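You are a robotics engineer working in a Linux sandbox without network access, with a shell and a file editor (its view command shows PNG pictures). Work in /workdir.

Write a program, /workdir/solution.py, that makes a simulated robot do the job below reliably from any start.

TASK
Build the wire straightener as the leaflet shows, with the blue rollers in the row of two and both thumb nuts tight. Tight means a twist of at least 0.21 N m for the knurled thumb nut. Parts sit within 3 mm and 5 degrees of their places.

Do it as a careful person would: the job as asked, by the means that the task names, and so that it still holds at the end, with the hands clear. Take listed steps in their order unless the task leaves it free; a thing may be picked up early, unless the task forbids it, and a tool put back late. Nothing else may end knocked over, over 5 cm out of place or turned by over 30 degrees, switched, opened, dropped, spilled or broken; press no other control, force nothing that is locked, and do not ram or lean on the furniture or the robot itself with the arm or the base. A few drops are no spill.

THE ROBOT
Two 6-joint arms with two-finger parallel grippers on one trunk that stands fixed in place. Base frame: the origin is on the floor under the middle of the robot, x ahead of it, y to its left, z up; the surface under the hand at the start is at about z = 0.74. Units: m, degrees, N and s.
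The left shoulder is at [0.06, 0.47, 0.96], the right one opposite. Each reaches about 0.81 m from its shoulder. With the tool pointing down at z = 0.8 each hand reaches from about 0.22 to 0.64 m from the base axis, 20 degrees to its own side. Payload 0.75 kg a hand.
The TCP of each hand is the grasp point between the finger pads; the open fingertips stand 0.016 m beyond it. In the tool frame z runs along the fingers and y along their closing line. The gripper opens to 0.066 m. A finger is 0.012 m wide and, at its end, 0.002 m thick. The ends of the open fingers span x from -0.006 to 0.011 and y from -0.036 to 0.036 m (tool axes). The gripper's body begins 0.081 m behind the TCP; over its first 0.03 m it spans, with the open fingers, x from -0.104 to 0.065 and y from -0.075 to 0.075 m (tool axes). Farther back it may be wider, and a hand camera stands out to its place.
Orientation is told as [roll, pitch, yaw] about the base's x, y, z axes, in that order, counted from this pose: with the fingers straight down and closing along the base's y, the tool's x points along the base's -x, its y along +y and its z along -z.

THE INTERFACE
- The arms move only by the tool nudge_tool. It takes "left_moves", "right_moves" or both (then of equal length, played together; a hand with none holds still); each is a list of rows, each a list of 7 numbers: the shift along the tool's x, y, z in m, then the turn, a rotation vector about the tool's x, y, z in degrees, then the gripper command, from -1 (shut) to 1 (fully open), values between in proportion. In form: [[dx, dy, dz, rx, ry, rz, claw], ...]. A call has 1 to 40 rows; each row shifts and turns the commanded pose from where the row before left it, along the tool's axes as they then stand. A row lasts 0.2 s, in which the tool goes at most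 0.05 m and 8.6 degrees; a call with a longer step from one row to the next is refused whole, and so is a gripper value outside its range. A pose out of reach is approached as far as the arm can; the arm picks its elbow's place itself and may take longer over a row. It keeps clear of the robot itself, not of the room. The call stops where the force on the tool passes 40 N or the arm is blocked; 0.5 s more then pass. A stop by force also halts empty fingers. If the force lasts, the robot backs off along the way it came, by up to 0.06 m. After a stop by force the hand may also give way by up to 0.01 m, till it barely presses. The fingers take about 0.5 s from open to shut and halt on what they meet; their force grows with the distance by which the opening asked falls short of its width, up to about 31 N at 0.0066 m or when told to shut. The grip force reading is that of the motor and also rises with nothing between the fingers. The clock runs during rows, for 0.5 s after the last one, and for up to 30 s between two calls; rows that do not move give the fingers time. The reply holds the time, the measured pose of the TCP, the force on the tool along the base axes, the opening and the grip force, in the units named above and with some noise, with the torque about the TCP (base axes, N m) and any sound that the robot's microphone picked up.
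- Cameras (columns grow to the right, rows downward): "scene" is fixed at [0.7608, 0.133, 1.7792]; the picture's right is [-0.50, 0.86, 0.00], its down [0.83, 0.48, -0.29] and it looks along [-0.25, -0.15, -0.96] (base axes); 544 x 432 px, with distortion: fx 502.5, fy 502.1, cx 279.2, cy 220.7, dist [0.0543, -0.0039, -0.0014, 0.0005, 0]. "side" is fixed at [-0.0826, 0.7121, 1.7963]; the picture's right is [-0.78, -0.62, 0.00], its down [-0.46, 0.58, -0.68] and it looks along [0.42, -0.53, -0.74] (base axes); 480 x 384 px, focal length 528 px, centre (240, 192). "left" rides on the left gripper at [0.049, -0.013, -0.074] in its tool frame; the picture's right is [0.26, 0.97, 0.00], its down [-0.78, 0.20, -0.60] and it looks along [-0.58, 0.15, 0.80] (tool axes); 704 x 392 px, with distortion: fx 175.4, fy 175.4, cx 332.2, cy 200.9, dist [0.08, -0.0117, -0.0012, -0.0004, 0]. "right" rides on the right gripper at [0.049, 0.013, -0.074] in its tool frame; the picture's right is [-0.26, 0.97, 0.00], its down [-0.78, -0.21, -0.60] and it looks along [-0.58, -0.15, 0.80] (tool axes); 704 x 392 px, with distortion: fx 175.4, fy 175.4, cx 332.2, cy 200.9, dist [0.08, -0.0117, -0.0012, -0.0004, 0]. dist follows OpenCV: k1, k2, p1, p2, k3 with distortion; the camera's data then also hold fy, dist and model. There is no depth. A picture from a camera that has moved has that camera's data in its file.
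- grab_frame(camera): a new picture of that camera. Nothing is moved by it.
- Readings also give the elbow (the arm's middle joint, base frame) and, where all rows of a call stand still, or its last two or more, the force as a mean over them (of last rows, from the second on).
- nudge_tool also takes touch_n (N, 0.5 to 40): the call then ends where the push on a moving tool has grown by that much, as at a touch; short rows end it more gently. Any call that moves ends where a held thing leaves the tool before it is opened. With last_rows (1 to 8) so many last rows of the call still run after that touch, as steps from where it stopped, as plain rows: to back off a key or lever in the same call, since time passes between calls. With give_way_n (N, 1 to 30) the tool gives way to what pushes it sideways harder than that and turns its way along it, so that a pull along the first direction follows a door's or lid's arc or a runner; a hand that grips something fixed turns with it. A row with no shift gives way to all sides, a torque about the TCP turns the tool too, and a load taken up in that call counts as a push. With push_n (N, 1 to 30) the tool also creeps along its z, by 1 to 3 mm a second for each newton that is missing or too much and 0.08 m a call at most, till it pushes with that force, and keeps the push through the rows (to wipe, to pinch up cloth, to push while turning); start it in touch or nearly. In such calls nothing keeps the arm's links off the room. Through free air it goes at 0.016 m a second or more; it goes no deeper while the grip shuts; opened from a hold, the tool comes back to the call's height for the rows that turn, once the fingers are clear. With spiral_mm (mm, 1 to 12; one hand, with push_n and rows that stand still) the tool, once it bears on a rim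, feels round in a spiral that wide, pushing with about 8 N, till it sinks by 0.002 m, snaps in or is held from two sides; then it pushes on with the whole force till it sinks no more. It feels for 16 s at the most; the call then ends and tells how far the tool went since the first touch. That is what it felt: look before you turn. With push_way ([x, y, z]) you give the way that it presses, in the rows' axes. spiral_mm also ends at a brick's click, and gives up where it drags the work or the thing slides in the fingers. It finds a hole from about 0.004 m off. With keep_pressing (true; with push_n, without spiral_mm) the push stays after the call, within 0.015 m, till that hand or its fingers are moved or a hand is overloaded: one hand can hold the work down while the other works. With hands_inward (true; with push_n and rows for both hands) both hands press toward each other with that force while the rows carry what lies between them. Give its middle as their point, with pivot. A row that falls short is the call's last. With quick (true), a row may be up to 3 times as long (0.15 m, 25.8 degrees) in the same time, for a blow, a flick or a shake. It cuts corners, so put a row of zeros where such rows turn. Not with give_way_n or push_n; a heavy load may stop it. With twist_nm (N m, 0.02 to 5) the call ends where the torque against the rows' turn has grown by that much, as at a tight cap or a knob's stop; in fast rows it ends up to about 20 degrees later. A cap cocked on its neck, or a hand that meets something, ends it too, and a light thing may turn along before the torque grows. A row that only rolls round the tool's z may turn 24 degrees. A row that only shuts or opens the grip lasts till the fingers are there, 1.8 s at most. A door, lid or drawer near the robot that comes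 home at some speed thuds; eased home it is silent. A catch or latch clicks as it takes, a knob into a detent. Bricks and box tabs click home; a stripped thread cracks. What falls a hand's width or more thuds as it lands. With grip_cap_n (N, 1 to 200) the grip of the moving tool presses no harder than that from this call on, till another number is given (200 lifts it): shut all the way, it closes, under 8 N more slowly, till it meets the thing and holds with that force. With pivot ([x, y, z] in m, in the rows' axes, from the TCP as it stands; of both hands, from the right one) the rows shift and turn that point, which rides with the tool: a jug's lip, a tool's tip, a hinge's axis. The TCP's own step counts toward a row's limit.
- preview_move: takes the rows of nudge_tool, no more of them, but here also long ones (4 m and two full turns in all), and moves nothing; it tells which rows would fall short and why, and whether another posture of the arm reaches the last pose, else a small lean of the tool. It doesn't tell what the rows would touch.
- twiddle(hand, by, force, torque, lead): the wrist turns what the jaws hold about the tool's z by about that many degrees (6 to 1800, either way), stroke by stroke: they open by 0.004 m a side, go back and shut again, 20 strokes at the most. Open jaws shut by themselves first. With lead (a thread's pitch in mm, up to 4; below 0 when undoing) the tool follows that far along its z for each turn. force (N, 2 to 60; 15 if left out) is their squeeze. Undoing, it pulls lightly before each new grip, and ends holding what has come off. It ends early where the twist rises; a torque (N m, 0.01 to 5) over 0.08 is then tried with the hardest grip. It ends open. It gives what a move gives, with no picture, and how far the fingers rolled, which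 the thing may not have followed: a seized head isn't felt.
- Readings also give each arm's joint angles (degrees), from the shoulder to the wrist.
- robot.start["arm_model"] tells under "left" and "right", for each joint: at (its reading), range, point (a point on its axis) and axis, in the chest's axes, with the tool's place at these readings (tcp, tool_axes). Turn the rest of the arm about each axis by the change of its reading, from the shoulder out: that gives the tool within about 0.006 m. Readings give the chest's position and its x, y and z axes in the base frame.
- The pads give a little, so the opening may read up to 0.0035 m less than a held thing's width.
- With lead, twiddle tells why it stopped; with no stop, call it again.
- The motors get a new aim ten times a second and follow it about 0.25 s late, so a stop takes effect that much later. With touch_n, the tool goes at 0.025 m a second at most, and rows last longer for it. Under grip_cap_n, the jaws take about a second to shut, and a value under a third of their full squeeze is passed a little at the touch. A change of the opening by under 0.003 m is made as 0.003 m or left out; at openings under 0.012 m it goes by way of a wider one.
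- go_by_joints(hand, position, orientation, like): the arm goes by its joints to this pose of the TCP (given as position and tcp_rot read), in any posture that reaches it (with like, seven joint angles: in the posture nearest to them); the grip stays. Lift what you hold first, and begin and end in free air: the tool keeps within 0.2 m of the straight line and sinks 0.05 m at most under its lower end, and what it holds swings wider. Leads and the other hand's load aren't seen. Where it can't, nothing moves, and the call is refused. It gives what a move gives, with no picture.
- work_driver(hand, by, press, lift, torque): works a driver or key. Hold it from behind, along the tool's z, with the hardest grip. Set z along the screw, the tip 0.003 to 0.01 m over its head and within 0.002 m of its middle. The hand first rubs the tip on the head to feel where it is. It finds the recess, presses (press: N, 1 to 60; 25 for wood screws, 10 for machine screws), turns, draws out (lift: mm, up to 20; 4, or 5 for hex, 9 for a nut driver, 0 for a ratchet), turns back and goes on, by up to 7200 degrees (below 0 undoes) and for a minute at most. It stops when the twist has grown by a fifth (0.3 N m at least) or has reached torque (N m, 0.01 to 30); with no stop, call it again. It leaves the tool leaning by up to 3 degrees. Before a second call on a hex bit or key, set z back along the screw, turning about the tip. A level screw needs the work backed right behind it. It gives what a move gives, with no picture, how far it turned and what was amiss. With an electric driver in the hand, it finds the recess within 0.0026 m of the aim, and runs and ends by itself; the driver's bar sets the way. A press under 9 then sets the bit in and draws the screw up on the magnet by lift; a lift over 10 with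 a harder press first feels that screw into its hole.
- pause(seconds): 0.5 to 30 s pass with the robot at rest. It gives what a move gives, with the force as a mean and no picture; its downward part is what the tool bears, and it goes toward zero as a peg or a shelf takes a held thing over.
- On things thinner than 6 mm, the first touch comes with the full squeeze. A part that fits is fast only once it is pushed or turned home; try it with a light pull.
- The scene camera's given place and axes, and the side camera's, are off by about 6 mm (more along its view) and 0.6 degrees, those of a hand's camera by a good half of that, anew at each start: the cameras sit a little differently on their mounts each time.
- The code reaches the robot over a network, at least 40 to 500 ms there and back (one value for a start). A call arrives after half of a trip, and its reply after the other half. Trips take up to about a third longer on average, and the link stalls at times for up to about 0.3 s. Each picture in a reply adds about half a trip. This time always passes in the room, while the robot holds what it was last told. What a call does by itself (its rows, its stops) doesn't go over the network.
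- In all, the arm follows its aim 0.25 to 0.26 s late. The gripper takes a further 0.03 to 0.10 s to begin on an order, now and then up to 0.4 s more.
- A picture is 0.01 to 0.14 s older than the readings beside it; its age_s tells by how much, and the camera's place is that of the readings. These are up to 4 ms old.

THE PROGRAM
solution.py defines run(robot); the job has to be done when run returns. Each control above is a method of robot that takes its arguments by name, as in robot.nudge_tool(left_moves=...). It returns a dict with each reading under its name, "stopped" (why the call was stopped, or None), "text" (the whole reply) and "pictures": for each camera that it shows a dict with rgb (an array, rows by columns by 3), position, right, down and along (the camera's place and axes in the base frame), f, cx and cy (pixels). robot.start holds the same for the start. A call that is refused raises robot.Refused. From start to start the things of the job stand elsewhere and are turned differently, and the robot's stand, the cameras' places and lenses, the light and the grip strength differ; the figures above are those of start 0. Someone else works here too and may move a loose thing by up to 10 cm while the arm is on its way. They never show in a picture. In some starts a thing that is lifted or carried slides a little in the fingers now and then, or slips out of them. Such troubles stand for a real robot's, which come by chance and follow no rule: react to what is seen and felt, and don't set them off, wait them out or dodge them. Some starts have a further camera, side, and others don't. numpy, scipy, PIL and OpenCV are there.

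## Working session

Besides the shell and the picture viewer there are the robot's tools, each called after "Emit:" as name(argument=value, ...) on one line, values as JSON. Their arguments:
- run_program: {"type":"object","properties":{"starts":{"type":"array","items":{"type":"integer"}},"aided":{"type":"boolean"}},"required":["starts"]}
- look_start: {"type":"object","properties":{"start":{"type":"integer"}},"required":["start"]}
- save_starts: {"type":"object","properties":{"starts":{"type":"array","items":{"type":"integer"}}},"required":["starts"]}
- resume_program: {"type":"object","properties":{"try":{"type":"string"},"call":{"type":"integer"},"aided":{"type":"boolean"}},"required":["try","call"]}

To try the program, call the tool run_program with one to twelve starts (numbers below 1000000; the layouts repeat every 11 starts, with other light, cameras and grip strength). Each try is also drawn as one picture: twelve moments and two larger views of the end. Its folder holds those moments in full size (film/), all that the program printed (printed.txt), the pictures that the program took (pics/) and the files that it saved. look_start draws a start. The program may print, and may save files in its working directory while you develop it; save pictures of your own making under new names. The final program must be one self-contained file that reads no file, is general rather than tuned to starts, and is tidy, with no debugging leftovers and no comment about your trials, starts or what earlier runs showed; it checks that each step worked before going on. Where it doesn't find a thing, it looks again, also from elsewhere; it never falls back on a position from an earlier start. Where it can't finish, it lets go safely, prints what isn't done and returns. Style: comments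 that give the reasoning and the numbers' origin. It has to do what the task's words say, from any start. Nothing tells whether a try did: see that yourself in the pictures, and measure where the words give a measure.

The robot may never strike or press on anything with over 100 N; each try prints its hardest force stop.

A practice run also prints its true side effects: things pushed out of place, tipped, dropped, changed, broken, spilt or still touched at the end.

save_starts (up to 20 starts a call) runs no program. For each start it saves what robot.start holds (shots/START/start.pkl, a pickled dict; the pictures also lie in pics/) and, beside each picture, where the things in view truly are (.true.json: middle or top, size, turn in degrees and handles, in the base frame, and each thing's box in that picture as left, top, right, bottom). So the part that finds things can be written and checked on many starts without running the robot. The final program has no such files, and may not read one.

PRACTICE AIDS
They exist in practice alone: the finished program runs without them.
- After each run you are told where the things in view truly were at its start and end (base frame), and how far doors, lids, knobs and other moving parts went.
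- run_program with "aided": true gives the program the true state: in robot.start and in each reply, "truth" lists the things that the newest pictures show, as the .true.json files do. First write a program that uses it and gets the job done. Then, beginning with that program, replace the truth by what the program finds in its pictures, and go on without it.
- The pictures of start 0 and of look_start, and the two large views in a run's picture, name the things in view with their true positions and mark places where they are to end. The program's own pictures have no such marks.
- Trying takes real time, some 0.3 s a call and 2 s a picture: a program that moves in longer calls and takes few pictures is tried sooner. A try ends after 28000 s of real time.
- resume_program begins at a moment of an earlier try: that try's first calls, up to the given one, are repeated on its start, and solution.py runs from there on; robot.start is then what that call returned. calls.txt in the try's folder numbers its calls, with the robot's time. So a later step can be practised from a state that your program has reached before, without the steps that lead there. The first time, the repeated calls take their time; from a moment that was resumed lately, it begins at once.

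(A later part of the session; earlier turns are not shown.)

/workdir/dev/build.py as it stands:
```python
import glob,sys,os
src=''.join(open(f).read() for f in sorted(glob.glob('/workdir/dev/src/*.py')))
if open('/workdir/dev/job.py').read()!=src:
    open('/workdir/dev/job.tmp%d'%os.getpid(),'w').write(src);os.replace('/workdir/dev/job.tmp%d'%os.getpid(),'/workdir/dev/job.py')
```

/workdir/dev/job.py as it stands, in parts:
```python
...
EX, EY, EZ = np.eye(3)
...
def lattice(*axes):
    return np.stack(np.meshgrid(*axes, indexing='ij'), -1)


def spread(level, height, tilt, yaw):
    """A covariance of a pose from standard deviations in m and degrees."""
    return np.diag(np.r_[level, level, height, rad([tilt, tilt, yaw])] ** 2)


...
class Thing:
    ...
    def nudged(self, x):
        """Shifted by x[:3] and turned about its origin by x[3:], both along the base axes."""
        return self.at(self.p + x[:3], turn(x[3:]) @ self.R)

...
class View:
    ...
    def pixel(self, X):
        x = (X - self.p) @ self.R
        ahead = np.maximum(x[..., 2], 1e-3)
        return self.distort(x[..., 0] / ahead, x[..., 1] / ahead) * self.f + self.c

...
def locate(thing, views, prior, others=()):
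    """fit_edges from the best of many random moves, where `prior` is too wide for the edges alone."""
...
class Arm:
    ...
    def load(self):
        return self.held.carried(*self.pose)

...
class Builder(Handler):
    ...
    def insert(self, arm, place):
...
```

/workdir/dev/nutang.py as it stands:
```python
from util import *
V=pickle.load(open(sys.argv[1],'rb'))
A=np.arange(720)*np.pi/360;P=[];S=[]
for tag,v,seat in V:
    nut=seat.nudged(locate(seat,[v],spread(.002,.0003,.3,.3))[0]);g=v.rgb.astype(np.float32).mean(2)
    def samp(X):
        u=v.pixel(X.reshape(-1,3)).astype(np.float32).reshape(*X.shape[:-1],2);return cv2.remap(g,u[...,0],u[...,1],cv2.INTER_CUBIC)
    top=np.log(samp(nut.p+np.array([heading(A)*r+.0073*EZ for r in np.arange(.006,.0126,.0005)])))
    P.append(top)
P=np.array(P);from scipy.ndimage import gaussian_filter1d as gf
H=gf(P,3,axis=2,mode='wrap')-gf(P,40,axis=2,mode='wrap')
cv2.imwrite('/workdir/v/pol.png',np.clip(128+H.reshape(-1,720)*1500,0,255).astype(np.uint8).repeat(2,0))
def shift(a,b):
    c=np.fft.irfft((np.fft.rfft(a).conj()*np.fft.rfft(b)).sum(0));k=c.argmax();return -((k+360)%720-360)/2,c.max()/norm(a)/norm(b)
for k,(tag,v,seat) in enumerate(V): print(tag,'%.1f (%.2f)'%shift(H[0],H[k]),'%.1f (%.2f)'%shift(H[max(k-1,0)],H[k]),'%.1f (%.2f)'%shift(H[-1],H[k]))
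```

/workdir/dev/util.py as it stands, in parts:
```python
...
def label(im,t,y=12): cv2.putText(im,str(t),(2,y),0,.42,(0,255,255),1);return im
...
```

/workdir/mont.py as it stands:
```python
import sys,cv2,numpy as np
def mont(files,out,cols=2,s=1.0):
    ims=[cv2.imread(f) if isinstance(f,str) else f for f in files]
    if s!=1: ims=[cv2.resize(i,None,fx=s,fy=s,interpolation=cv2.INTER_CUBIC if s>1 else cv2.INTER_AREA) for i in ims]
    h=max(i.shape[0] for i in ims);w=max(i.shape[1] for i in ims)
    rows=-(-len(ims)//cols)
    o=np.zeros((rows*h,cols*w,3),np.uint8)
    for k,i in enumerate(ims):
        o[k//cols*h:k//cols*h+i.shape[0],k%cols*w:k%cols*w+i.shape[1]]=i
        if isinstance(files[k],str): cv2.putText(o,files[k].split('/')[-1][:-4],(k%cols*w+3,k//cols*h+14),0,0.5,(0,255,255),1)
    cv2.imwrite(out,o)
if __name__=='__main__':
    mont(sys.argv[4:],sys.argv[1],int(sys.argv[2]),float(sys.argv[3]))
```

```bash
cd /workdir; cat runs/022_start8/notes.txt | cut -c1-150; tail -5 runs/022_start8/printed.txt; cd dev; python3 nutang.py ../runs/022_start8/V.pkl
```

```text
L 0 g0 26.6 0.035 q6 -13.2 tq 0.01 [-0.9 -0.9 -0.1] gap 26.6 
L 1 g0 26.6 0.018 q6 6.8 tq 0.00 [-0.  -0.9  0.2] gap 26.6 
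L 2 g0 26.6 0.102 q6 21.3 tq 0.09 [ 0.4 -0.4  0.3] gap 26.6 
L 3 g0 26.6 0.108 q6 35.9 tq 0.07 [-1.2 -0.7 -0.4] gap 26.4 
L 4 g0 26.8 0.072 q6 21.0 tq 0.05 [ 0.  -0.2 -0.5] gap 26.6 
L 5 g0 26.6 0.098 q6 36.3 tq 0.08 [ 0.7 -0.4  0.4] gap 26.4 
L 6 g0 26.8 0.075 q6 21.5 tq 0.01 [ 0.4 -0.3  0.4] gap 26.8 
L 7 g0 26.6 0.090 q6 36.5 tq 0.02 [-0.3 -0.3  0.3] gap 26.4 
L 8 g0 26.8 0.123 q6 31.2 tq 0.13 [-0.5 -1.   0.2] gap 26.4 
L 9 g0 27.1 0.127 q6 38.0 tq 0.10 [-1.6 -0.9 -0.4] gap 26.4 
L 10 g0 26.8 0.128 q6 46.0 tq 0.10 [-0.8 -0.7 -0.6] gap 26.6 
L 11 g0 26.6 0.157 q6 53.1 tq 0.09 [-0.1 -1.   0.1] gap 26.8 
L lean 30 0 0 g0 26.6 q6 -26.2 tq 0.20 [-3.9  0.7 -4.1] gap 26.4 
L lean 30 0 1 g0 26.6 q6 1.5 tq -0.03 [-4.   0.5 -3.5] gap 26.6 
L lean 30 0 2 g0 26.6 q6 27.6 tq 0.09 [-4.8  0.3 -3.3] gap 26.6 
L lean 30 1 0 g0 26.4 q6 2.7 tq 0.12 [-5.   0.8 -3.1] gap 26.4 
L lean 30 1 1 g0 26.4 q6 29.0 tq 0.13 [-5.6  0.5 -2.7] gap 26.6 
L lean 30 1 2 g0 26.4 q6 49.7 tq 0.08 [-6.2  0.5 -2.5] gap 27.1 
L lean 30 2 0 g0 26.6 q6 28.9 tq 0.17 [-6.9  0.5 -2. ] gap 26.6 
L lean 30 2 1 g0 26.6 q6 49.4 tq 0.18 [-7.8  0.5 -1.6] gap 26.8 
L lean 30 2 2 g0 26.6 q6 65.0 tq 0.10 [-9.   0.1 -0.9] gap 26.4 
L lean 45 0 0 g0 27.1 q6 -129.9 tq -0.08 [-5.2  0.2 -3.8] gap 26.6 
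L lean 45 0 1 g0 27.1 q6 -173.4 tq 0.23 [-5.9  0.9 -2.8] gap 26.4 
   !! 452 None right hand out of reach, approached as far as the arm can: row 1 (row 1: joint 4 at its end (1 is at the shoulder); short by 0.006 m an
L lean 45 0 2 g0 27.1 q6 -173.7 tq 0.13 [-6.   0.2 -2.8] gap 26.4 
   !! 456 None right hand out of reach, approached as far as the arm can: row 1 (row 1: the arm can't take that pose from this posture; short by 0.009
   !! 457 None right hand out of reach, approached as far as the arm can: row 1 (row 1: the arm can't take that pose from this posture; short by 0.013
   !! 458 None right hand out of reach, approached as far as the arm can: row 1 (row 1: the arm can't take that pose from this posture; short by 0.013
   !! 459 None right hand out of reach, approached as far as the arm can: row 1 (row 1: the arm can't take that pose from this posture; short by 0.013
   !! 461 None right hand out of reach, approached as far as the arm can: row 1 (row 1: the arm can't take that pose from this posture; short by 0.016
L lean 45 1 0 g0 26.6 q6 -174.1 tq 0.19 [-6.1  0.7 -3. ] gap 26.4 
   !! 470 None right hand out of reach, approached as far as the arm can: row 1 (row 1: joint 4 at its end (1 is at the shoulder); short by 0.007 m an
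L lean 45 1 1 g0 26.6 q6 -172.6 tq 0.16 [-5.9  0.1 -3. ] gap 26.4 
   !! 471 None right hand out of reach, approached as far as the arm can: row 1 (row 1: joint 4 at its end (1 is at the shoulder); short by 0.003 m an
L lean 45 1 2 g0 26.6 q6 -171.3 tq 0.02 [-5.9 -0.6 -3. ] gap 26.4 
   !! 475 None right hand out of reach, approached as far as the arm can: row 1 (row 1: joint 4, 6 at its end (1 is at the shoulder); short by 0.003 m
   !! 476 None right hand out of reach, approached as far as the arm can: row 1 (row 1: joint 4, 6 at its end (1 is at the shoulder); short by 0.008 m
   !! 477 None right hand out of reach, approached as far as the arm can: row 1 (row 1: joint 4, 6 at its end (1 is at the shoulder); short by 0.008 m
   !! 478 None right hand out of reach, approached as far as the arm can: row 1 (row 1: joint 4, 6 at its end (1 is at the shoulder); short by 0.007 m
   !! 480 None right hand out of reach, approached as far as the arm can: row 1 (row 1: joint 4, 6 at its end (1 is at the shoulder); short by 0.009 m
   !! 482 None right hand out of reach, approached as far as the arm can: row 2 (row 2: joint 4 at its end (1 is at the shoulder); short by 0.019 m an
   !! 483 None right hand out of reach, approached as far as the arm can: row 7 (row 7: joint 4, 6 at its end (1 is at the shoulder); short by 0.003 m
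   !! 485 None right hand out of reach, approached as far as the arm can: row 1 (row 1: joint 6 at its end (1 is at the shoulder); short by 0.036 m an
   !! 488 None right hand out of reach, approached as far as the arm can: row 1 (row 1: joint 6 at its end (1 is at the shoulder); short by 0.034 m an
L lean 45 2 0 g0 0.0 q6 -175.5 tq 0.00 [-37.  106.    6.7] gap 0.0 
   !! 489 None right hand out of reach, approached as far as the arm can: row 1 (row 1: joint 6 at its end (1 is at the shoulder); short by 0.027 m an
L lean 45 2 1 g0 0.0 q6 -175.9 tq -0.06 [-35.2 105.6   6.1] gap 0.0 
   !! 490 None right hand out of reach, approached as far as the arm can: row 1 (row 1: joint 6 at its end (1 is at the shoulder); short by 0.028 m an
L lean 45 2 2 g0 0.0 q6 -176.0 tq -0.08 [-35.1 106.    6. ] gap 0.0 
   !! 493 stopped in row 2 (right hand): the arm was blocked (hand on the robot's body); the commanded pose is now the measured one right hand out of 
   !! 494 None right hand out of reach, approached as far as the arm can: row 2 (row 2: the arm would meet the robot's body; short by 0.017 m and 4.0 
   !! 495 None right hand out of reach, approached as far as the arm can: row 1 (row 1: the arm would meet the robot's body; short by 0.037 m and 8.0 
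   !! 496 stopped in row 4 (right hand): the arm was blocked (hand on the robot's body); the commanded pose is now the measured one stops so far: 2 | 
   !! 497 None right hand out of reach, approached as far as the arm can: row 1 (row 1: the arm would meet the robot's body; short by 0.024 m and 5.0 
   !! 499 None right hand out of reach, approached as far as the arm can: row 1 (row 1: the arm would meet the robot's body; short by 0.037 m and 8.0 
   !! 500 None right hand out of reach, approached as far as the arm can: row 1 (row 1: the arm would meet the robot's body; short by 0.039 m and 8.0 
   !! 501 None right hand out of reach, approached as far as the arm can: row 1 (row 1: the arm would meet the robot's body; short by 0.04 m and 8.0 d
   !! 502 None right hand out of reach, approached as far as the arm can: row 1 (row 1: the arm would meet the robot's body; short by 0.04 m and 8.0 d
   !! 503 None right hand out of reach, approached as far as the arm can: row 1 (row 1: the arm would meet the robot's body; short by 0.04 m and 8.0 d
   !! 504 None right hand out of reach, approached as far as the arm can: row 1 (row 1: the arm would meet the robot's body; short by 0.04 m and 8.0 d
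   !! 505 None right hand out of reach, approached as far as the arm can: row 1 (row 1: the arm would meet the robot's body; short by 0.04 m and 8.0 d
   !! 507 None right hand out of reach, approached as far as the arm can: row 3 (row 3: the arm would meet the robot's body; short by 0.025 m and 7.0 
L lean 55 0 0 g0 0.0 q6 -167.8 tq -0.10 [-214.7  126.    60.1] gap 0.0 
   !! 508 None right hand out of reach, approached as far as the arm can: row 1 (row 1: the arm would meet the robot's body; short by 0.021 m and 7.0 
L lean 55 0 1 g0 0.0 q6 -169.4 tq -0.09 [-211.6  128.6   60.4] gap 0.0 
   !! 509 None right hand out of reach, approached as far as the arm can: row 1 (row 1: the arm would meet the robot's body; short by 0.017 m and 7.0 
L lean 55 0 2 g0 0.0 q6 -168.9 tq -0.16 [-211.   128.4   60.4] gap 0.0 
   !! 510 None right hand out of reach, approached as far as the arm can: row 1 (row 1: the arm would meet the robot's body; short by 0.033 m and 7.0 
   !! 512 None right hand out of reach, approached as far as the arm can: row 1 (row 1: the arm would meet the robot's body; short by 0.042 m and 8.0 
   !! 513 None right hand out of reach, approached as far as the arm can: row 1 (row 1: the arm would meet the robot's body; short by 0.038 m and 8.0 
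   !! 514 None right hand out of reach, approached as far as the arm can: row 1 (row 1: the arm would meet the robot's body; short by 0.039 m and 8.0 
   !! 515 None right hand out of reach, approached as far as the arm can: row 1 (row 1: the arm would meet the robot's body; short by 0.04 m and 8.0 d
   !! 516 None right hand out of reach, approached as far as the arm can: row 1 (row 1: the arm would meet the robot's body; short by 0.041 m and 8.0 
   !! 518 None right hand out of reach, approached as far as the arm can: row 1 (row 1: the arm would meet the robot's body; short by 0.038 m and 8.0 
   !! 519 None right hand out of reach, approached as far as the arm can: row 1 (row 1: the arm would meet the robot's body; short by 0.039 m and 8.0 
   !! 520 None right hand out of reach, approached as far as the arm can: row 1 (row 1: the arm would meet the robot's body; short by 0.041 m and 8.0 
   !! 521 None right hand out of reach, approached as far as the arm can: row 1 (row 1: the arm would meet the robot's body; short by 0.04 m and 8.0 d
   !! 522 None right hand out of reach, approached as far as the arm can: row 1 (row 1: the arm would meet the robot's body; short by 0.04 m and 8.0 d
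   !! 523 None right hand out of reach, approached as far as the arm can: row 1 (row 1: the arm would meet the robot's body; short by 0.041 m and 8.0 
   !! 524 None right hand out of reach, approached as far as the arm can: row 1 (row 1: the arm would meet the robot's body; short by 0.04 m and 8.0 d
   !! 526 None right hand out of reach, approached as far as the arm can: row 1 (row 1: the arm would meet the robot's body; short by 0.023 m and 7.0 
L lean 55 1 0 g0 0.0 q6 -168.7 tq -0.16 [-209.8  130.    60.3] gap 0.0 
   !! 527 None right hand out of reach, approached as far as the arm can: row 1 (row 1: the arm would meet the robot's body; short by 0.017 m and 7.0 
L lean 55 1 1 g0 0.0 q6 -168.4 tq -0.15 [-209.4  129.6   60.3] gap 0.0 
   !! 528 None right hand out of reach, approached as far as the arm can: row 1 (row 1: the arm would meet the robot's body; short by 0.014 m and 7.0 
L lean 55 1 2 g0 0.0 q6 -168.4 tq -0.14 [-209.   129.5   60. ] gap 0.0 
   !! 529 None right hand out of reach, approached as far as the arm can: row 1 (row 1: the arm would meet the robot's body; short by 0.034 m and 7.0 
   !! 531 None right hand out of reach, approached as far as the arm can: row 1 (row 1: the arm would meet the robot's body; short by 0.042 m and 8.0 
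   !! 532 None right hand out of reach, approached as far as the arm can: row 1 (row 1: the arm would meet the robot's body; short by 0.039 m and 8.0 
   !! 533 None right hand out of reach, approached as far as the arm can: row 1 (row 1: the arm would meet the robot's body; short by 0.039 m and 8.0 
   !! 534 None right hand out of reach, approached as far as the arm can: row 1 (row 1: the arm would meet the robot's body; short by 0.04 m and 8.0 d
   !! 535 None right hand out of reach, approached as far as the arm can: row 1 (row 1: the arm would meet the robot's body; short by 0.039 m and 8.0 
   !! 537 None right hand out of reach, approached as far as the arm can: row 1 (row 1: the arm would meet the robot's body; short by 0.039 m and 8.0 
   !! 538 None right hand out of reach, approached as far as the arm can: row 1 (row 1: the arm would meet the robot's body; short by 0.039 m and 8.0 
   !! 539 None right hand out of reach, approached as far as the arm can: row 1 (row 1: the arm would meet the robot's body; short by 0.04 m and 8.0 d
   !! 540 None right hand out of reach, approached as far as the arm can: row 1 (row 1: the arm would meet the robot's body; short by 0.04 m and 8.0 d
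   !! 541 None right hand out of reach, approached as far as the arm can: row 1 (row 1: the arm would meet the robot's body; short by 0.04 m and 8.0 d
   !! 542 None right hand out of reach, approached as far as the arm can: row 1 (row 1: the arm would meet the robot's body; short by 0.04 m and 8.0 d
   !! 543 None right hand out of reach, approached as far as the arm can: row 1 (row 1: the arm would meet the robot's body; short by 0.04 m and 8.0 d
   !! 545 None right hand out of reach, approached as far as the arm can: row 1 (row 1: the arm would meet the robot's body; short by 0.017 m and 7.0 
L lean 55 2 0 g0 0.0 q6 -167.9 tq -0.15 [-209.2  129.5   60.4] gap 0.0 
   !! 546 None right hand out of reach, approached as far as the arm can: row 1 (row 1: the arm would meet the robot's body; short by 0.014 m and 7.0 
L lean 55 2 1 g0 0.0 q6 -167.8 tq -0.15 [-209.   129.2   59.9] gap 0.0 
   !! 547 None right hand out of reach, approached as far as the arm can: row 1 (row 1: the arm would meet the robot's body; short by 0.012 m and 8.0 
L lean 55 2 2 g0 0.0 q6 -167.8 tq -0.13 [-208.6  129.2   59.5] gap 0.0 
   !! 548 None right hand out of reach, approached as far as the arm can: row 1 (row 1: the arm would meet the robot's body; short by 0.034 m and 7.0 
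   !! 550 None right hand out of reach, approached as far as the arm can: row 1 (row 1: the arm would meet the robot's body; short by 0.042 m and 8.0 
   !! 551 None right hand out of reach, approached as far as the arm can: row 1 (row 1: the arm would meet the robot's body; short by 0.038 m and 8.0 
   !! 552 None right hand out of reach, approached as far as the arm can: row 1 (row 1: the arm would meet the robot's body; short by 0.039 m and 8.0 
   !! 553 None right hand out of reach, approached as far as the arm can: row 1 (row 1: the arm would meet the robot's body; short by 0.04 m and 8.0 d
   !! 554 None right hand out of reach, approached as far as the arm can: row 1 (row 1: the arm would meet the robot's body; short by 0.042 m and 8.0 
   !! 556 None right hand out of reach, approached as far as the arm can: row 1 (row 1: the arm would meet the robot's body; short by 0.038 m and 8.0 
start 0.0 (1.00) 0.0 (1.00) 0.0 (nan)
up0 -0.5 (0.90) -0.5 (0.90) 0.0 (nan)
up1 0.0 (0.88) 0.5 (0.93) 0.0 (nan)
up2 -0.5 (0.89) -1.0 (0.91) 0.0 (nan)
up3 1.0 (0.90) 1.5 (0.93) 0.0 (nan)
up4 3.5 (0.80) 1.5 (0.84) 0.0 (nan)
up5 1.0 (0.83) -2.5 (0.90) 0.0 (nan)
up6 0.5 (0.88) 0.0 (0.93) 0.0 (nan)
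up7 -3.0 (0.83) -4.5 (0.91) 0.0 (nan)
up8 -1.0 (0.82) 3.0 (0.92) 0.0 (nan)
up9 3.0 (0.87) 4.0 (0.89) 0.0 (nan)
up10 0.5 (0.82) -3.0 (0.91) 0.0 (nan)
up11 -1.0 (0.86) -1.0 (0.93) 0.0 (nan)
lean30_0 0.0 (0.85) 1.0 (0.90) 0.0 (nan)
lean30_1 0.5 (0.87) 1.5 (0.85) 0.0 (nan)
lean30_2 4.5 (0.79) 5.0 (0.73) 0.0 (nan)
lean45_0 156.5 (0.19) 151.0 (0.20) 0.0 (nan)
lean45_1 133.0 (0.19) 1.0 (0.58) 0.0 (nan)
lean45_2 0.0 (nan) 0.0 (nan) 0.0 (nan)
lean55_0 0.0 (nan) 0.0 (nan) 0.0 (nan)
lean55_1 0.0 (nan) 0.0 (nan) 0.0 (nan)
lean55_2 0.0 (nan) 0.0 (nan) 0.0 (nan)/workdir/dev/nutang.py:8: RuntimeWarning: divide by zero encountered in log
  top=np.log(samp(nut.p+np.array([heading(A)*r+.0073*EZ for r in np.arange(.006,.0126,.0005)])))
/workdir/dev/nutang.py:11: RuntimeWarning: invalid value encountered in subtract
  H=gf(P,3,axis=2,mode='wrap')-gf(P,40,axis=2,mode='wrap')
/workdir/dev/nutang.py:12: RuntimeWarning: invalid value encountered in cast
  cv2.imwrite('/workdir/v/pol.png',np.clip(128+H.reshape(-1,720)*1500,0,255).astype(np.uint8).repeat(2,0))
```

```bash
cd /workdir/dev; python3 - <<'E'
s=open('nutang.py').read()
s=s.replace("V=pickle.load(open(sys.argv[1],'rb'))","V=pickle.load(open(sys.argv[1],'rb'))[:int(sys.argv[2])]")
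s=s.replace("P=np.array(P);from","P=np.array(P);P-=P.mean(0);from").replace("gf(P,40,","gf(P,30,")
open('nutang.py','w').write(s)
E
python3 nutang.py ../runs/022_start8/V.pkl 16; python3 - <<'E'
import sys;sys.path.insert(0,'/workdir/dev')
from util import *
V=pickle.load(open('/workdir/runs/022_start8/V.pkl','rb'))[:16];T=[]
for tag,v,seat in V:
    nut=seat.nudged(locate(seat,[v],spread(.002,.0003,.3,.3))[0]);g=v.rgb.astype(np.float32).mean(2)
    X=nut.p+.0073*EZ+lattice(np.linspace(-.016,.016,240),np.linspace(-.016,.016,240),[0])[:,:,0]
    u=v.pixel(X.reshape(-1,3)).astype(np.float32).reshape(240,240,2);im=cv2.remap(g,u[...,0],u[...,1],cv2.INTER_CUBIC)
    m=np.median(im[60:180,60:180]);T.append(label(cv2.cvtColor(np.clip(128+(im/m-1)*450,0,255).astype(np.uint8),8),tag))
cv2.imwrite('/workdir/v/tops.png',np.vstack([np.hstack(T[k:k+4]) for k in range(0,16,4)]))
E
```

```text
start 0.0 (1.00) 0.0 (1.00) -30.0 (0.21)
up0 88.5 (0.26) 88.5 (0.26) 59.0 (0.20)
up1 168.5 (0.23) 0.5 (0.25) 28.0 (0.18)
up2 -5.5 (0.22) 176.5 (0.15) 33.0 (0.19)
up3 47.0 (0.21) 83.5 (0.22) 119.0 (0.18)
up4 33.0 (0.27) -88.0 (0.20) 0.5 (0.57)
up5 31.5 (0.25) -11.0 (0.25) 58.5 (0.23)
up6 -34.0 (0.14) 25.5 (0.16) -11.5 (0.21)
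up7 -155.0 (0.25) 151.5 (0.16) -32.0 (0.15)
up8 -60.0 (0.21) 6.0 (0.41) 56.5 (0.21)
up9 -105.0 (0.18) 24.5 (0.17) 129.0 (0.14)
up10 24.5 (0.31) -112.0 (0.16) 76.5 (0.16)
up11 -164.5 (0.27) 175.0 (0.19) -118.5 (0.15)
lean30_0 -16.5 (0.20) -86.5 (0.21) 110.5 (0.18)
lean30_1 4.0 (0.33) 7.5 (0.22) 33.5 (0.27)
lean30_2 30.0 (0.21) -33.5 (0.27) 0.0 (1.00)
```

View /workdir/v/tops.png

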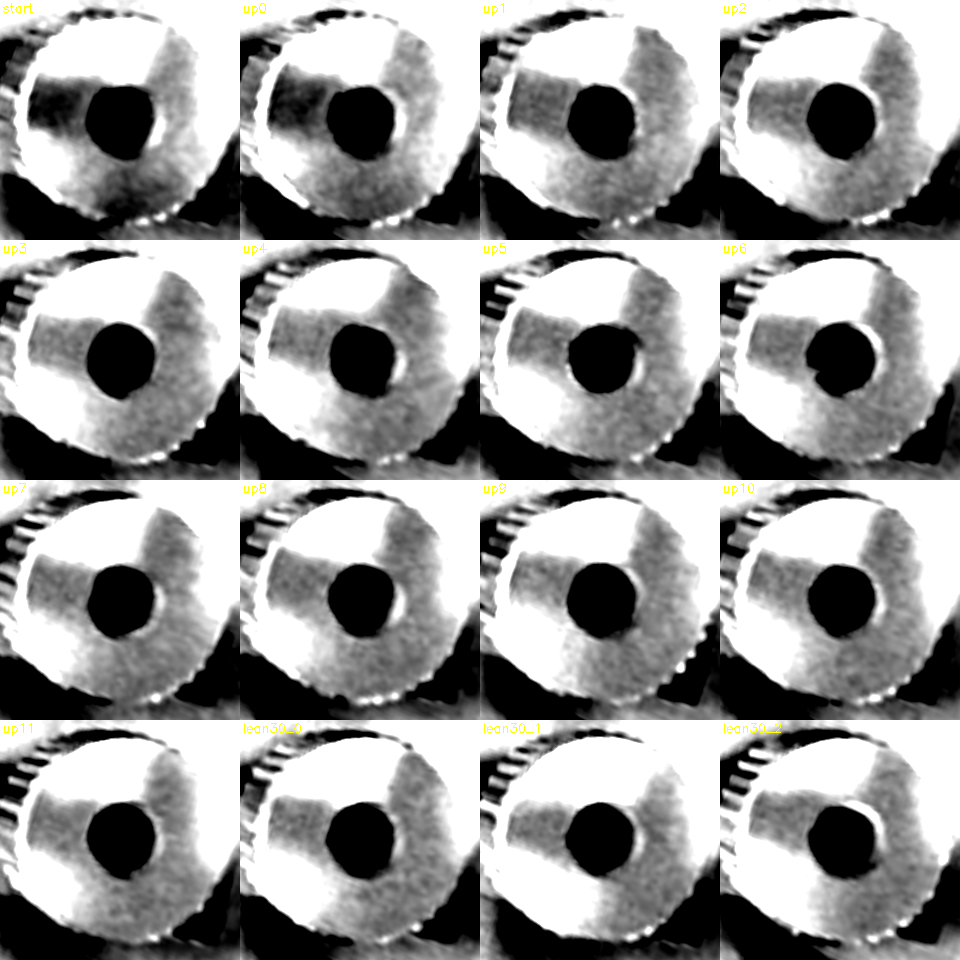

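```bash
cd /workdir; cat dev/src/g_job.py
```

```text
# ============================================================================ the job

COUNT = {'blue': 2, 'bush': 5, 'nut': 2, 'white': 3, 'axle': 5}     # the easiest to tell apart come first
CRUISE = 0.815                          # the lowest point of hand and load in travel: over the posts and nuts


class Trouble(Exception):
    """A step can't be done."""


class Workplace:
    """The two arms and what is known of the table."""

    def __init__(self, robot):
        self.robot, self.cal = robot, Calibration()
        self.arms = {side: Arm(robot, side, self.cal) for side in SIGN}
        self.fixtures = [PLATFORM]      # things to keep off
        self.loose = []                 # parts on the table and trays
        self.fitted = []                # parts on the base, told in its frame
        self.false_finds = {kind: [] for kind in COUNT}

    @property
    def base(self):
        return self.cal.mark('base')

    @property
    def posts(self):
        return [Thing('post', p) for p in self.base.world(POSTS)]

    @property
    def trays(self):
        return [self.cal.mark(side) for side in SIGN]

    @property
    def built(self):
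        base = self.base
        return [part.carried(base.p, base.R) for part in self.fitted]

    def things(self, but=None):
        return [thing for thing in self.fixtures + self.trays + [self.base] + self.built + self.loose if thing is not but]

    def hiding(self, p, but=None):
        """The things near p that may hide something there."""
        return [thing for thing in self.things(but) if thing.kind != 'platform' and thing.distance(p) < 0.06]

    # ------------------------------------------------------------------------ travel

    def cruising(self, arm, q):
        """The joint angles q, raised if need be to the cruising height."""
        p, R = self.cal.tool(arm.side, q)
        low = TABLE + clearances([(p, R)], arm.gap, [], arm.held)[0]
        return q if low >= CRUISE else self.cal.joints(arm.side, p + (CRUISE - low) * EZ, R)

    def travel(self, arm, p, R):
        """Straight up, across by the joints, and straight down to the pose."""
        for other in self.arms.values():
            if other is not arm:
                self.park(other)
        self.go(arm, self.cal.joints(arm.side, p, R))

    def park(self, arm):
        q = joints_for(arm.side, np.array([0.28, -0.47 * SIGN[arm.side], 0.99]), tool_axes(0, 0))
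        if abs(arm.q - q).max() > 0.2:
            self.go(arm, q)

    def go(self, arm, goal):
        for _ in range(3):
            arm.play(self.route(arm, goal))
            if abs(arm.q - goal).max() < rad(2.5):
                return
        raise Miss('the arm did not get there', self.cal.tool(arm.side, goal)[0])

    def route(self, arm, goal):
        def leg(a, b, step):
            poses = [chain(arm.side, a + (b - a) * t)[:2] for t in np.linspace(0, 1, 7)]
            rows = max(max(norm(p1 - p0) / step, norm(turn_of(R0.T @ R1)) / rad(7.5))
                       for (p0, R0), (p1, R1) in zip(poses, poses[1:]))
            return [a + (b - a) * t for t in eased(int(6 * rows) + 1)] if rows > 0.01 else []

        def vertical(a, b):
            (p0, R), (p1, _) = self.cal.tool(arm.side, a), self.cal.tool(arm.side, b)
            count = int(norm(p1 - p0) / 0.02 + 0.9)
            return [self.cal.joints(arm.side, p0 + (p1 - p0) * t, R) for t in eased(count)]

        start, end = self.cruising(arm, arm.q), self.cruising(arm, goal)
        middle, routes = (start + end) / 2, []
        # The way across bulges outward; where that meets something, draw the arm in and up on the way.
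        for drawn_in in rad([0, 8, 16, 28]):
            bend = drawn_in * np.array([0, -1, 0.6, 0, 0.4, 0])
            across = leg(start, middle + bend, 0.042) + leg(middle + bend, end, 0.042) if drawn_in else leg(start, end, 0.042)
            across = [self.cruising(arm, q) for q in across]
            poses = [self.cal.tool(arm.side, q) for q in across[1:-2]]
            room = clearances(poses, arm.gap, self.fixtures, arm.held).min() if poses else 1
            routes.append((room, across))
            if room > 0.012:
                break
        across = max(routes, key=lambda route: route[0])[1]
        return vertical(arm.q, start) + across + vertical(end, goal) or [goal]

    # ------------------------------------------------------------------------ looking

    def viewpoint(self, side, target, distance, way=0, lean=0, roll=0):
        """A free tool pose whose camera has the target ahead along the fingers, nearest to the angles asked."""
        options = []
        for more_lean, more_way in lattice([0, 8, 16, 24, 32, 40, -10], [0, -20, 20, -45, 45]).reshape(-1, 2):
            R = tool_axes(bearing(side, target) + rad(way + more_way), rad(lean + more_lean), rad(roll))
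            p = target - R @ (MOUNT[side][0] + distance * EZ)
            options.append((reach_cost(side, p, R, 0) + (more_lean / 25) ** 2 + (more_way / 50) ** 2, p, R))
        for cost, p, R in sorted(options, key=lambda option: option[0]):
            if cost < np.inf and clearances([(p, R)], 0.066, self.things(), self.arms[side].held).min() > 0.015:
                return p, R
        return None

    def look_at(self, arm, target, distance, *angles):
        for farther in (0, 0.03, 0.07):
            pose = self.viewpoint(arm.side, target, distance + farther, *angles)
            if pose:
                self.travel(arm, *pose)
                return arm.look()
        return None

    def sight(self, view, name, either_way=False):
        """Fit a landmark in the view and learn from it. Gives it as this view has it, or None."""
        held, fits = self.arms[view.side].held, []
        J, prior = self.cal.sighting(view.place(self.cal), name)
        for _ in range(1 + either_way):
            self.cal.half_turn(name, either_way)
            mark = self.cal.mark(name)
            others = self.loose + self.built + ([held.carried(*view.tool)] if held else [])
            fits.append((*locate(mark, [view], prior, [thing for thing in others if mark.distance(thing.p) < 0.08]), mark))
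        x, posterior, met, shown, mark = max(fits, key=lambda fit: fit[2])
        self.cal.half_turn(name, mark is not fits[-1][-1])
        self.note('sight', name, met, shown, x @ np.linalg.solve(prior, x), x[:3] * 1e3)
        if met < 25 or met < 0.35 * shown or x @ np.linalg.solve(prior, x) > 40:
            return None
        seen = mark.nudged(x).inside(view.p, view.R)
        self.cal.update(J, prior, x, posterior)
        view.place(self.cal)
        return seen.carried(view.p, view.R)

    def note(self, *words):
        pass

    # ------------------------------------------------------------------------ surveying

    def overhead_views(self):
        """Sets of views of the whole table: by each fixed camera with the arms out of its way, then by the hands."""
        for arm in self.arms.values():
            self.park(arm)
        for camera in ('scene', 'side'):
            if camera in self.robot.start['pictures']:
                yield [View(self.robot.grab_frame(camera=camera)['pictures'][camera])]
        yield [view for arm in self.arms.values() for view in self.sweep(arm, 0.26)]

    def overview(self):
        """Find the large things. Where one is there, its finder scores 0.7 to 0.9."""
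        for views in self.overhead_views():
            leaflet = find_leaflet(views)
            trays = [find_tray(views, side, [leaflet]) for side in SIGN]
            base, plate = find_base(views, trays, [leaflet]), find_plate(views, [leaflet])
            self.note('overview', *[thing.score for thing in (leaflet, base, plate, *trays)])
            if all(thing.score > 0.5 for thing in (leaflet, base, plate, *trays)):
                self.fixtures, self.loose = [PLATFORM, leaflet] + find_cloth(views, [leaflet]), [plate]
                for name, mark in zip(self.cal.MARKS, [base] + trays):
                    self.cal.set_mark(name, mark, 0.012, 2)
                return
        raise Trouble('the base, the plate, the trays and the leaflet were not all found')

    def survey(self):
        """Calibrate both hands on the base, and find all the parts from close by."""
        for _ in range(3):
            self.overview()
            rough = self.base
            if len(self.calibrate(self.arms['right'])) > 2:
                break
        else:
            raise Trouble('the hand camera did not find the base')
        # A fixed camera's error is much the same for all that it showed.
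        shift = np.r_[self.base.p - rough.p, 0, 0, 0]
        self.fixtures[1:] = [thing.nudged(shift) for thing in self.fixtures[1:]]
        for side in SIGN:
            self.cal.set_mark(side, self.cal.mark(side).nudged(shift), 0.005, 1.5)
        self.measure_plate(self.loose.pop().nudged(shift))
        views = {'right': self.sweep(self.arms['right'])}
        views['left'] = self.calibrate(self.arms['left']) + self.sweep(self.arms['left'])
        self.review(views)

    def review(self, views):
        leaflet = find_leaflet([view.place(self.cal) for side in SIGN for view in views[side]])
        if leaflet.score > 0.6:
            self.fixtures = [PLATFORM, leaflet] + (find_cloth(views['right'], [leaflet]) or self.fixtures[2:])
        for side in SIGN:
            self.recognise(views[side], TOP[..., 1] * SIGN[side] < 0.03, COUNT)

    def find_base_again(self):
        """Find the base from overhead, by the red plate once that is on it, and then from close by."""
        covered = any(part.kind == 'plate' for part in self.fitted)
        for views in self.overhead_views():
            hiding = self.fixtures[1:2]
            rough = find_plate(views, hiding, DECK + 0.03) if covered else find_base(views, self.trays, hiding)
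            self.note('base', rough.score, rough.p * 1e3, deg(azimuth(rough.R[:, 0])))
            if rough.score > 0.3:
                self.cal.set_mark('base', rough, 0.012, 2)
                nearer = self.nearest_arm(rough.p)
                if len(self.calibrate(nearer)) > 2:
                    self.calibrate(next(arm for arm in self.arms.values() if arm is not nearer))
                    return
        raise Trouble('the base was not found')

    def measure_plate(self, rough):
        """Add the plate to the loose parts if two close views bear it out."""
        views = self.look_from(self.nearest_arm(rough.p), rough.p, 0.18, (0, 20, 0), (30, 35, 40))
        # On its battens it lies level and at a known height; after a fall it may lie anyhow.
        for first in (spread(0.008, 0.001, 0.3, 2), spread(0.012, 0.012, 4, 3), spread(0.015, 0.02, 12, 5)) if views else ():
            plate = rough
            for prior in (first, spread(0.002, 0.002, 1, 1)):
                plate = right_way_round(plate.nudged(locate(plate, views, prior)[0]), views)
            plate.score, plate.sure = sum(quality(plate, views)), True
            self.note('plate', plate.p * 1e3, deg(plate.tilt), plate.score)
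            if plate.score > 1.5:
                self.loose.append(plate)
                return

    def nearest_arm(self, p):
        return self.arms['left' if p[1] > -0.02 else 'right']

    def look_from(self, arm, target, distance, *angles):
        views = [self.look_at(arm, target, distance, *each) for each in angles]
        return [view for view in views if view]

    def calibrate(self, arm):
        """Views of the base from well different angles tell the joints' errors apart."""
        views = []
        for angles in ((0, 15, 0), (25, 25, 60), (-30, 30, 50), (-25, 15, -55), (30, 35, -50)):
            view = self.look_at(arm, self.base.p, 0.2, *angles)
            if view and self.sight(view, 'base', either_way=not views):
                views.append(view)
        return views

    def sweep(self, arm, distance=0.21, shift=0.0):
        """Pictures of the arm's half of the table, each place from three or four sides."""
        views, s = [], -SIGN[arm.side]
        for k, y in enumerate((0.03, 0.17, 0.31, 0.45)):
            for x in (0.36, 0.5, 0.64)[::1 if k % 2 else -1]:
                target = np.array([x - shift, s * (y - shift) - 0.02, TABLE])
                view = self.look_at(arm, target, distance)
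                if view:
                    views.append(view)
                    if self.cal.mark(arm.side).distance(target) < 0.08:
                        self.sight(view, arm.side)
        return views

    def levels(self, kind, p, margin=0.015):
        """The heights on which a part near p may stand; an axle also in a tray's or the base's hole."""
        inner = max(min(np.array(thing.shape.boxes[0][:2]) - abs(thing.own(p)[:2])) for thing in self.trays + [self.base])
        return [level for level, may in ((TABLE, inner < margin), (DECK, inner > -margin),
                                         (DECK - 0.012, kind == 'axle' and inner > 0.005)) if may]

    def misfit(self, part):
        """By how much, beyond 2.5 mm, the part would hover, lean on nothing or be sunk into something."""
        hover = min(abs(part.foot - level) for level in self.levels(part.kind, part.p, 0.003 if part.upright else 0.02))
        if part.kind == 'axle' and part.upright:
            return max(hover - 0.0025, 0)
        solids = self.trays + [self.base, self.fixtures[1]]
        sunk = max(overlap(part, thing) for thing in solids)
        tilt = deg(part.tilt) if part.kind not in SYMMETRIC else 90 - abs(90 - deg(part.tilt))
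        if min(abs(tilt - resting) for resting in RESTING[part.kind]) > 12:
            sunk = max(sunk, min(0.008, *[-overlap(part, thing) for thing in solids + self.loose + self.built]))
        return max(max(hover, sunk) - 0.0025, 0)

    def recognise(self, views, region, kinds):
        """Add the parts that the views show in that region of TOP to the loose ones."""
        leaflet = self.fixtures[1]
        ahead = (TOP - leaflet.p) @ unit(leaflet.R[:, 0] * [1, 1, 0])
        region = region & (abs(TOP[..., 1]) < 0.57) & ((ahead < -0.006) | (abs(leaflet.own(TOP)[..., 1]) > 0.215))
        for cloth in self.fixtures[2:]:
            region[cloth.near(TOP + 0.745 * EZ, 0.001)] = False
        for view in views:
            view.place(self.cal).blanks = self.fixtures[1:] + self.posts
        for kind in kinds:
            # The base has the colour of axles and white rollers.
            ground = region & ~self.base.near(TOP + DECK * EZ, 0.003) if kind in ('axle', 'white') else region
            for seed in seeds(kind, views, ground)[:2 * COUNT[kind] + 3]:
                self.consider(kind, seed, views)
            # No more of a kind can be loose than are left to fit: the weakest finds are the false ones.
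            found = sorted((part for part in self.loose if part.kind == kind), key=lambda part: -part.score)
            spare = found[self.left_to_fit(kind):]
            self.loose = [part for part in self.loose if part not in spare]

    def consider(self, kind, seed, views):
        taken = [part for part in self.loose + self.built if part.score > 1.1 or part.kind in (kind, 'plate')]
        if any(part.distance(seed + z * EZ) < 0.004 for part in taken for z in (0.748, 0.766)):
            return
        others = [thing for thing in self.hiding(seed + DECK * EZ) if thing not in self.loose or thing.score > 1.1]
        near = best_views(seed + DECK * EZ, views, others)
        if not near:
            return
        part = identify(kind, seed, near, self.levels(kind, seed), self.misfit, others)
        part.score -= 0.2 * any(norm(part.p - p) < 0.015 for p in self.false_finds[kind])
        rivals = [other for other in self.loose if other.kind != 'plate' and overlap(part, other) > 0.004]
        good = part.score > 0.7 and all(part.score > other.score for other in rivals)
        if self.misfit(part) == 0:
            part = part.resting_on(min(self.levels(kind, part.p, 0.02), key=lambda level: abs(level - part.foot))).scored(part.score)
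        part.sure = part.upright and part.score > 1.1
        self.note('part', kind, good, part.p * 1e3, deg(part.tilt), part.score)
        if good:
            self.loose = [other for other in self.loose if other not in rivals] + [part]

    def left_to_fit(self, kind):
        return COUNT[kind] - sum(part.kind == kind for part in self.fitted)

    def lacking(self):
        return [kind for kind in COUNT if sum(part.kind == kind for part in self.loose) < self.left_to_fit(kind)]

    def seen_again(self, part, views):
        """The part as the views have it, near where it was, with its score."""
        others = self.hiding(part.p, but=part)
        for view in views:
            view.blanks = self.fixtures[1:]
        if part.kind == 'plate':
            prior = spread(0.003, 0.0015, 0.5, 1.5)
        else:
            prior = spread(0.004, 0.0007, 0.3, 0.3) if part.upright else spread(0.004, 0.001, 3, 7)
        seen = part.nudged(locate(part, views, prior, others)[0])
        seen.score, seen.sure = sum(quality(seen, views, others)), part.sure
        self.note('again', part.kind, seen.p * 1e3, (seen.p - part.p) * 1e3, deg(seen.tilt), *quality(seen, views, others))
        return seen

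    def look_around(self, p, radius):
        """Bring what is known within `radius` of p up to date, from several sides."""
        arm, p = self.nearest_arm(p), np.r_[p[:2], 0.752]
        arm.open_to(0.066)
        if radius < 0.05:
            views = self.look_from(arm, p, 0.14, (-35, 30, -40), (0, 8, 0), (35, 30, 40))
        else:
            spots = [p] + list(p + 0.6 * radius * heading(np.arange(6) * np.pi / 3))
            views = [view for spot in spots for view in self.look_from(arm, np.r_[max(spot[0], 0.26), spot[1:]], 0.18, ())]
        for part in [part for part in self.loose if norm((part.p - p)[:2]) < radius]:
            near = best_views(part.p, views, self.hiding(part.p, but=part))
            if near and self.seen_again(part, near).score < 0.85:
                self.loose.remove(part)
        known = list(self.loose)
        if views:
            self.recognise(views, norm((TOP - p)[..., :2], axis=2) < radius, self.lacking())
        for part in self.loose:
            part.sure |= part not in known and (radius < 0.05 or part.score > 1.2)

    def search(self, kind):
        """Go over the whole table for parts of that kind, from other places each time."""
        if kind == 'plate':
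            for views in self.overhead_views():
                self.measure_plate(find_plate(views, self.fixtures[1:2]))
                if any(part.kind == kind for part in self.loose):
                    return
        for distance, shift in ((0.2, 0.07), (0.17, 0.035), (0.24, 0.1)) if kind != 'plate' else ():
            for side in list(SIGN)[::1 if kind in ('axle', 'bush') else -1]:
                self.arms[side].open_to(0.066)
                self.recognise(self.sweep(self.arms[side], distance, shift), TOP[..., 1] * SIGN[side] < 0.06, self.lacking())
                if any(part.kind == kind for part in self.loose):
                    return
        raise Trouble(f'no further {NAME[kind]} was found')
```

```bash
cd /workdir; cat dev/src/f_room.py; cat dev/src/i_run.py; cat dev/ed.py
```

```text
# ============================================================================ room for the hand

PAD = np.array([0.003, 0, 0.012])       # the middle of the pads' ends, in the tool frame
PLATFORM = Thing('platform', [-0.015, 0, 0.833])
NEAREST_X = 0.235                       # nearer than this the robot keeps a low hand off its platform


def body_points():
    """The underside and flanks of the gripper's rail, camera and camera mount."""
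    blocks = [(-.03, .03, .08, -.081), (.03, .065, .03, -.081), (-.104, -.03, .028, -.081),
              (-.03, .035, .085, -.11), (-.115, .065, .03, -.125), (-.05, .05, .045, -.19)]
    return np.concatenate([lattice(np.linspace(x0, x1, 2 + int((x1 - x0) / 0.014)),
                                   np.linspace(-y, y, 2 + int(y / 0.007)), [z]).reshape(-1, 3) for x0, x1, y, z in blocks])


BODY = body_points()


@lru_cache(None)
def hand_points(gap_mm):
    """Points on the hand, and the margin that each is to keep: none at the tips, 6 mm at the body."""
    points = [BODY]
    for side in (-1, 1):
        corners = finger(gap_mm / 1000, side)
        for a, b, count in zip(corners, corners[1:], (6, 5, 4, 3)):
            rings = a + (b - a) * np.arange(count)[:, None, None] / count
            points += [(rings[:, :2] * (1 - t) + rings[:, 2:] * t).reshape(-1, 3) for t in np.linspace(0, 1, 4)]
    points = np.concatenate(points)
    return points, np.clip((0.01 - points[:, 2]) * 0.066, 0, 0.006)


def clearances(poses, gap, things, held=None):
    """The hand's least distance from the table and from each thing, over all the tool poses."""
    points, margins = hand_points(round(gap * 1000))
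    if held:
        skin = held.world(held.shape.skin[::3])
        points, margins = np.r_[points, skin], np.r_[margins, np.zeros(len(skin))]
    X = np.concatenate([points @ R.T + p for p, R in poses])
    margins = np.tile(margins, len(poses))
    least = [(X[:, 2] - margins).min() - TABLE]
    for thing in things:
        low, high = thing.bounds
        near = ((X > low - 0.02) & (X < high + 0.02)).all(1)
        least.append((thing.distance(X[near]) - margins[near]).min(initial=0.02) if near.any() else 0.02)
    return np.array(least)


def reach_cost(side, p, R, rise=0.07):
    """The cost of the arm's posture at that pose and `rise` above it; inf where it can't be had."""
    if p[0] < NEAREST_X or R[2, 2] > -0.4:
        return np.inf
    q = joints_for(side, p, R)
    room = min(leeway(q), leeway(joints_for(side, p + rise * EZ, R)))
    return np.inf if room < 2 else max(0, 1 - room / 22) ** 2 + 0.1 * q[3] ** 2 + 0.05 * q[5] ** 2


Stance = namedtuple('Stance', 'cost spin p R', defaults=(np.inf, None, None, None))
ANY_SPIN = rad(np.arange(0, 360, 15))


def stance(side, hold, part, gap, things, spins=None, carrying=False):
    """The best tool pose from which `hold` has the part where it is, coming straight down.

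    `spins` are the turns about the part's axis that make no difference.
    """
    options, tips = [], np.concatenate([finger(gap, s)[0] for s in (-1, 1)])
    for spin in spins if spins is not None else [0] if part.kind == 'plate' else ANY_SPIN:
        R = part.R @ rz(spin) @ hold.R.T
        p = part.p - R @ hold.p
        if R[2, 2] < -0.4 and abs(R[2, 1]) < 0.55:
            # Take a low part a little higher rather than put the fingertips into what it lies on.
            floor = TABLE if part.kind == 'plate' else max(part.foot, TABLE)
            lift = 0 if carrying else max(0, floor + 0.001 - (tips @ R[2] + p[2]).min())
            cost = reach_cost(side, p, R, min(0.07, 0.85 - p[2])) + (lift / 0.004) ** 2 + 6 * R[2, 1] ** 2
            if lift < 0.0035 and cost < np.inf:
                options.append(Stance(cost, spin, p + lift * EZ, R))
    best = Stance()
    things = [thing for thing in things if norm(thing.p - part.p) < thing.shape.radius + 0.25]
    for option in sorted(options):
        if option.cost > best.cost:
            break
        room = clearances([(option.p + z * EZ, option.R) for z in (0, 0.012, 0.03)], gap, things)
        cost = option.cost + 2 * (np.maximum(1 - room / 0.007, 0) ** 2).sum() if room.min() > 0 else np.inf
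        if cost < best.cost:
            best = option._replace(cost=cost)
    return best


# ============================================================================ ways to hold a part

# The diameter where the pads go, how far above the part's middle that is, and its length.
GRIP = {'axle': (0.012, 0.0065, 0.045), 'bush': (0.016, 0.003, 0.02), 'white': (0.036, -0.001, 0.016),
        'blue': (0.036, -0.001, 0.016), 'nut': (0.028, -0.001, 0.015), 'plate': (0.052, 0.0015, None),
        'post': (0.015, 0.012, None)}
# A part let go at up to this tilt falls back on its foot: about half the angle at which it topples.
RIGHTS_ITSELF = {'axle': 2, 'bush': 26, 'white': 40, 'blue': 40, 'nut': 20, 'plate': 2}


def across(kind, slant, along=0.0, spin=0.0, skew=0.0):
    """The part between the pads, its axis `slant` degrees off the fingers; above 0 the camera is low.

    With a `skew` it is not square to the pads, and turns as they close.
    """
    R = ry(rad(slant)) @ rx(rad(skew)) @ TOOL_DOWN
    height = GRIP[kind][1] + 0.002 * (kind == 'axle' and abs(slant) > 100)      # keep off the collar
    height -= 0.0015 * (kind == 'plate' and skew != 0)                          # the higher finger has to catch it too
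    # A nut has to lie near the axis of the wrist that turns it.
    p = PAD * [0.4 if kind == 'nut' else 1, 1, 1] - R[:, 2] * height + R[:, 0] * along
    return Thing(kind, p, R @ rz(spin))


@lru_cache(None)
def holds(kind, skewed):
    """The ways to take a part. The skewed ones let the hand lean out farther, toward a far one."""
    if kind == 'plate':
        return [across(kind, slant, along, spin, skew) for slant in (0, 12, 24, -12) for along in (0, 0.015, -0.015, 0.03, -0.03)
                for spin in (0, np.pi) for skew in ((5, -5, 10, -10) if skewed else (0,))]
    slants = (0, 12, 24, 36, 48, 63, 75, 90, 105, 115, 125, 135, 145, -20, -36, -47, -60, -75, -90, -105, -115, -125, -135, -145)
    if skewed:
        return [across(kind, slant, skew=skew) for slant in slants if abs(slant) > 40 for skew in (20, -20, 40, -40)]
    return [across(kind, slant) for slant in slants] + [Thing(kind, PAD, rx(rad(a))) for a in (90, -90)]


def by_its_ends(hold):
    return abs(hold.R[1, 2]) > 0.7


def width_of(hold):
    return GRIP[hold.kind][2 if by_its_ends(hold) else 0]


def skew_of(hold):
    return 0 if by_its_ends(hold) else abs(deg(np.arcsin(hold.R[1, 2])))


def opening_for(hold):
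    """5 mm of room on each side, and more for a part that lies askew."""
    return width_of(hold) + 0.01 + 0.0004 * skew_of(hold) * (hold.kind != 'plate')


def slant_of(hold):
    return deg(np.arctan2(-hold.R[0, 2], -hold.R[2, 2]))


def head_up(hold):
    """A roller has no foot: count that face as its top which is turned to the wrist."""
    return hold.flipped() if hold.kind in SYMMETRIC and hold.R[2, 2] > 0 else hold


def tilt_left(hold):
    """By how many degrees the held part stays off upright when the hand leans as far as the table lets it."""
    limits = (-47, 63) if hold.kind == 'axle' else (-36, 52)        # the axle is held higher up
    return 90 if by_its_ends(hold) else slant_of(hold) - np.clip(slant_of(hold), *limits)


def stands_up(hold, slack=0):
    return abs(tilt_left(hold)) <= RIGHTS_ITSELF[hold.kind] + slack


def detour_cost(hold):
    """The cost of putting the part down, standing or else lying, to take it anew."""
    if stands_up(hold):
        return 6 + 2 * (tilt_left(hold) / RIGHTS_ITSELF[hold.kind]) ** 2
    return 14 + 2 * by_its_ends(hold) + abs(abs(slant_of(hold)) - 90) / 45 if abs(slant_of(hold)) > 55 or by_its_ends(hold) else np.inf


def squeezed(hold):
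    """The hold once the pads have centred the part and turned it to fit between them."""
    axis = hold.R[:, 1 if hold.kind == 'plate' else 2]
    fitting = axis * [0, 1, 0] if hold.kind == 'plate' or by_its_ends(hold) else axis * [1, 0, 1]
    return head_up(hold.at(hold.p * [1, 0, 1], turn_onto(axis, unit(fitting)) @ hold.R))


# ============================================================================ towing the base

# Pulled by a post, the base follows like a trailer. Its friction alone would give a wheelbase of
# 0.14 m; the grip on the post stiffens that to about 0.19 m.
WHEELBASE = 0.19


def towed(back, ways):
    """The direction from the pulled post to the other one, at each point of each way."""
    rear, backs = ways[:, 0] + WHEELBASE * back, []
    for point in ways.transpose(1, 0, 2):
        backs.append(unit(rear - point))
        rear = point + WHEELBASE * backs[-1]
    return np.stack(backs, 1)


def awkwardness(middle, axis):
    """Three measures of a base's place: all 0 where the right hand reaches its posts upright, the
    left one its holes at a slight lean, and it is off the robot's platform; above 1 that is in doubt."""
    def farthest(side, half):
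        return np.maximum(*[norm((middle + s * half * axis - SHOULDER[side])[..., :2], axis=-1) for s in (-1, 1)])

    return np.maximum([(farthest('right', 0.094) - 0.54) / 0.038, (farthest('left', 0.056) - 0.62) / 0.08,
                       (0.29 - middle[..., 0] + 0.094 * abs(axis[..., 0])) / 0.035], 0)


def run(robot):
    builder = Builder(robot)
    try:
        builder.survey()
        builder.build()
    except (Trouble, Miss, robot.Refused) as trouble:
        print(f'Stopped: {trouble}.')
    builder.finish()
def sub(f,a,b,cnt=1):
    f='/workdir/dev/src/'+next(n for n in __import__('os').listdir('/workdir/dev/src') if n.startswith(f))
    s=open(f).read(); assert a in s,(f,a[:80]); open(f,'w').write(s.replace(a,b,cnt))
def cut(f,a,z,b):
    """replace from a up to (not including) z; z None = end of file"""
    f='/workdir/dev/src/'+next(n for n in __import__('os').listdir('/workdir/dev/src') if n.startswith(f))
    s=open(f).read(); i=s.index(a); j=len(s) if z is None else s.index(z,i+1); open(f,'w').write(s[:i]+b+s[j:])
```

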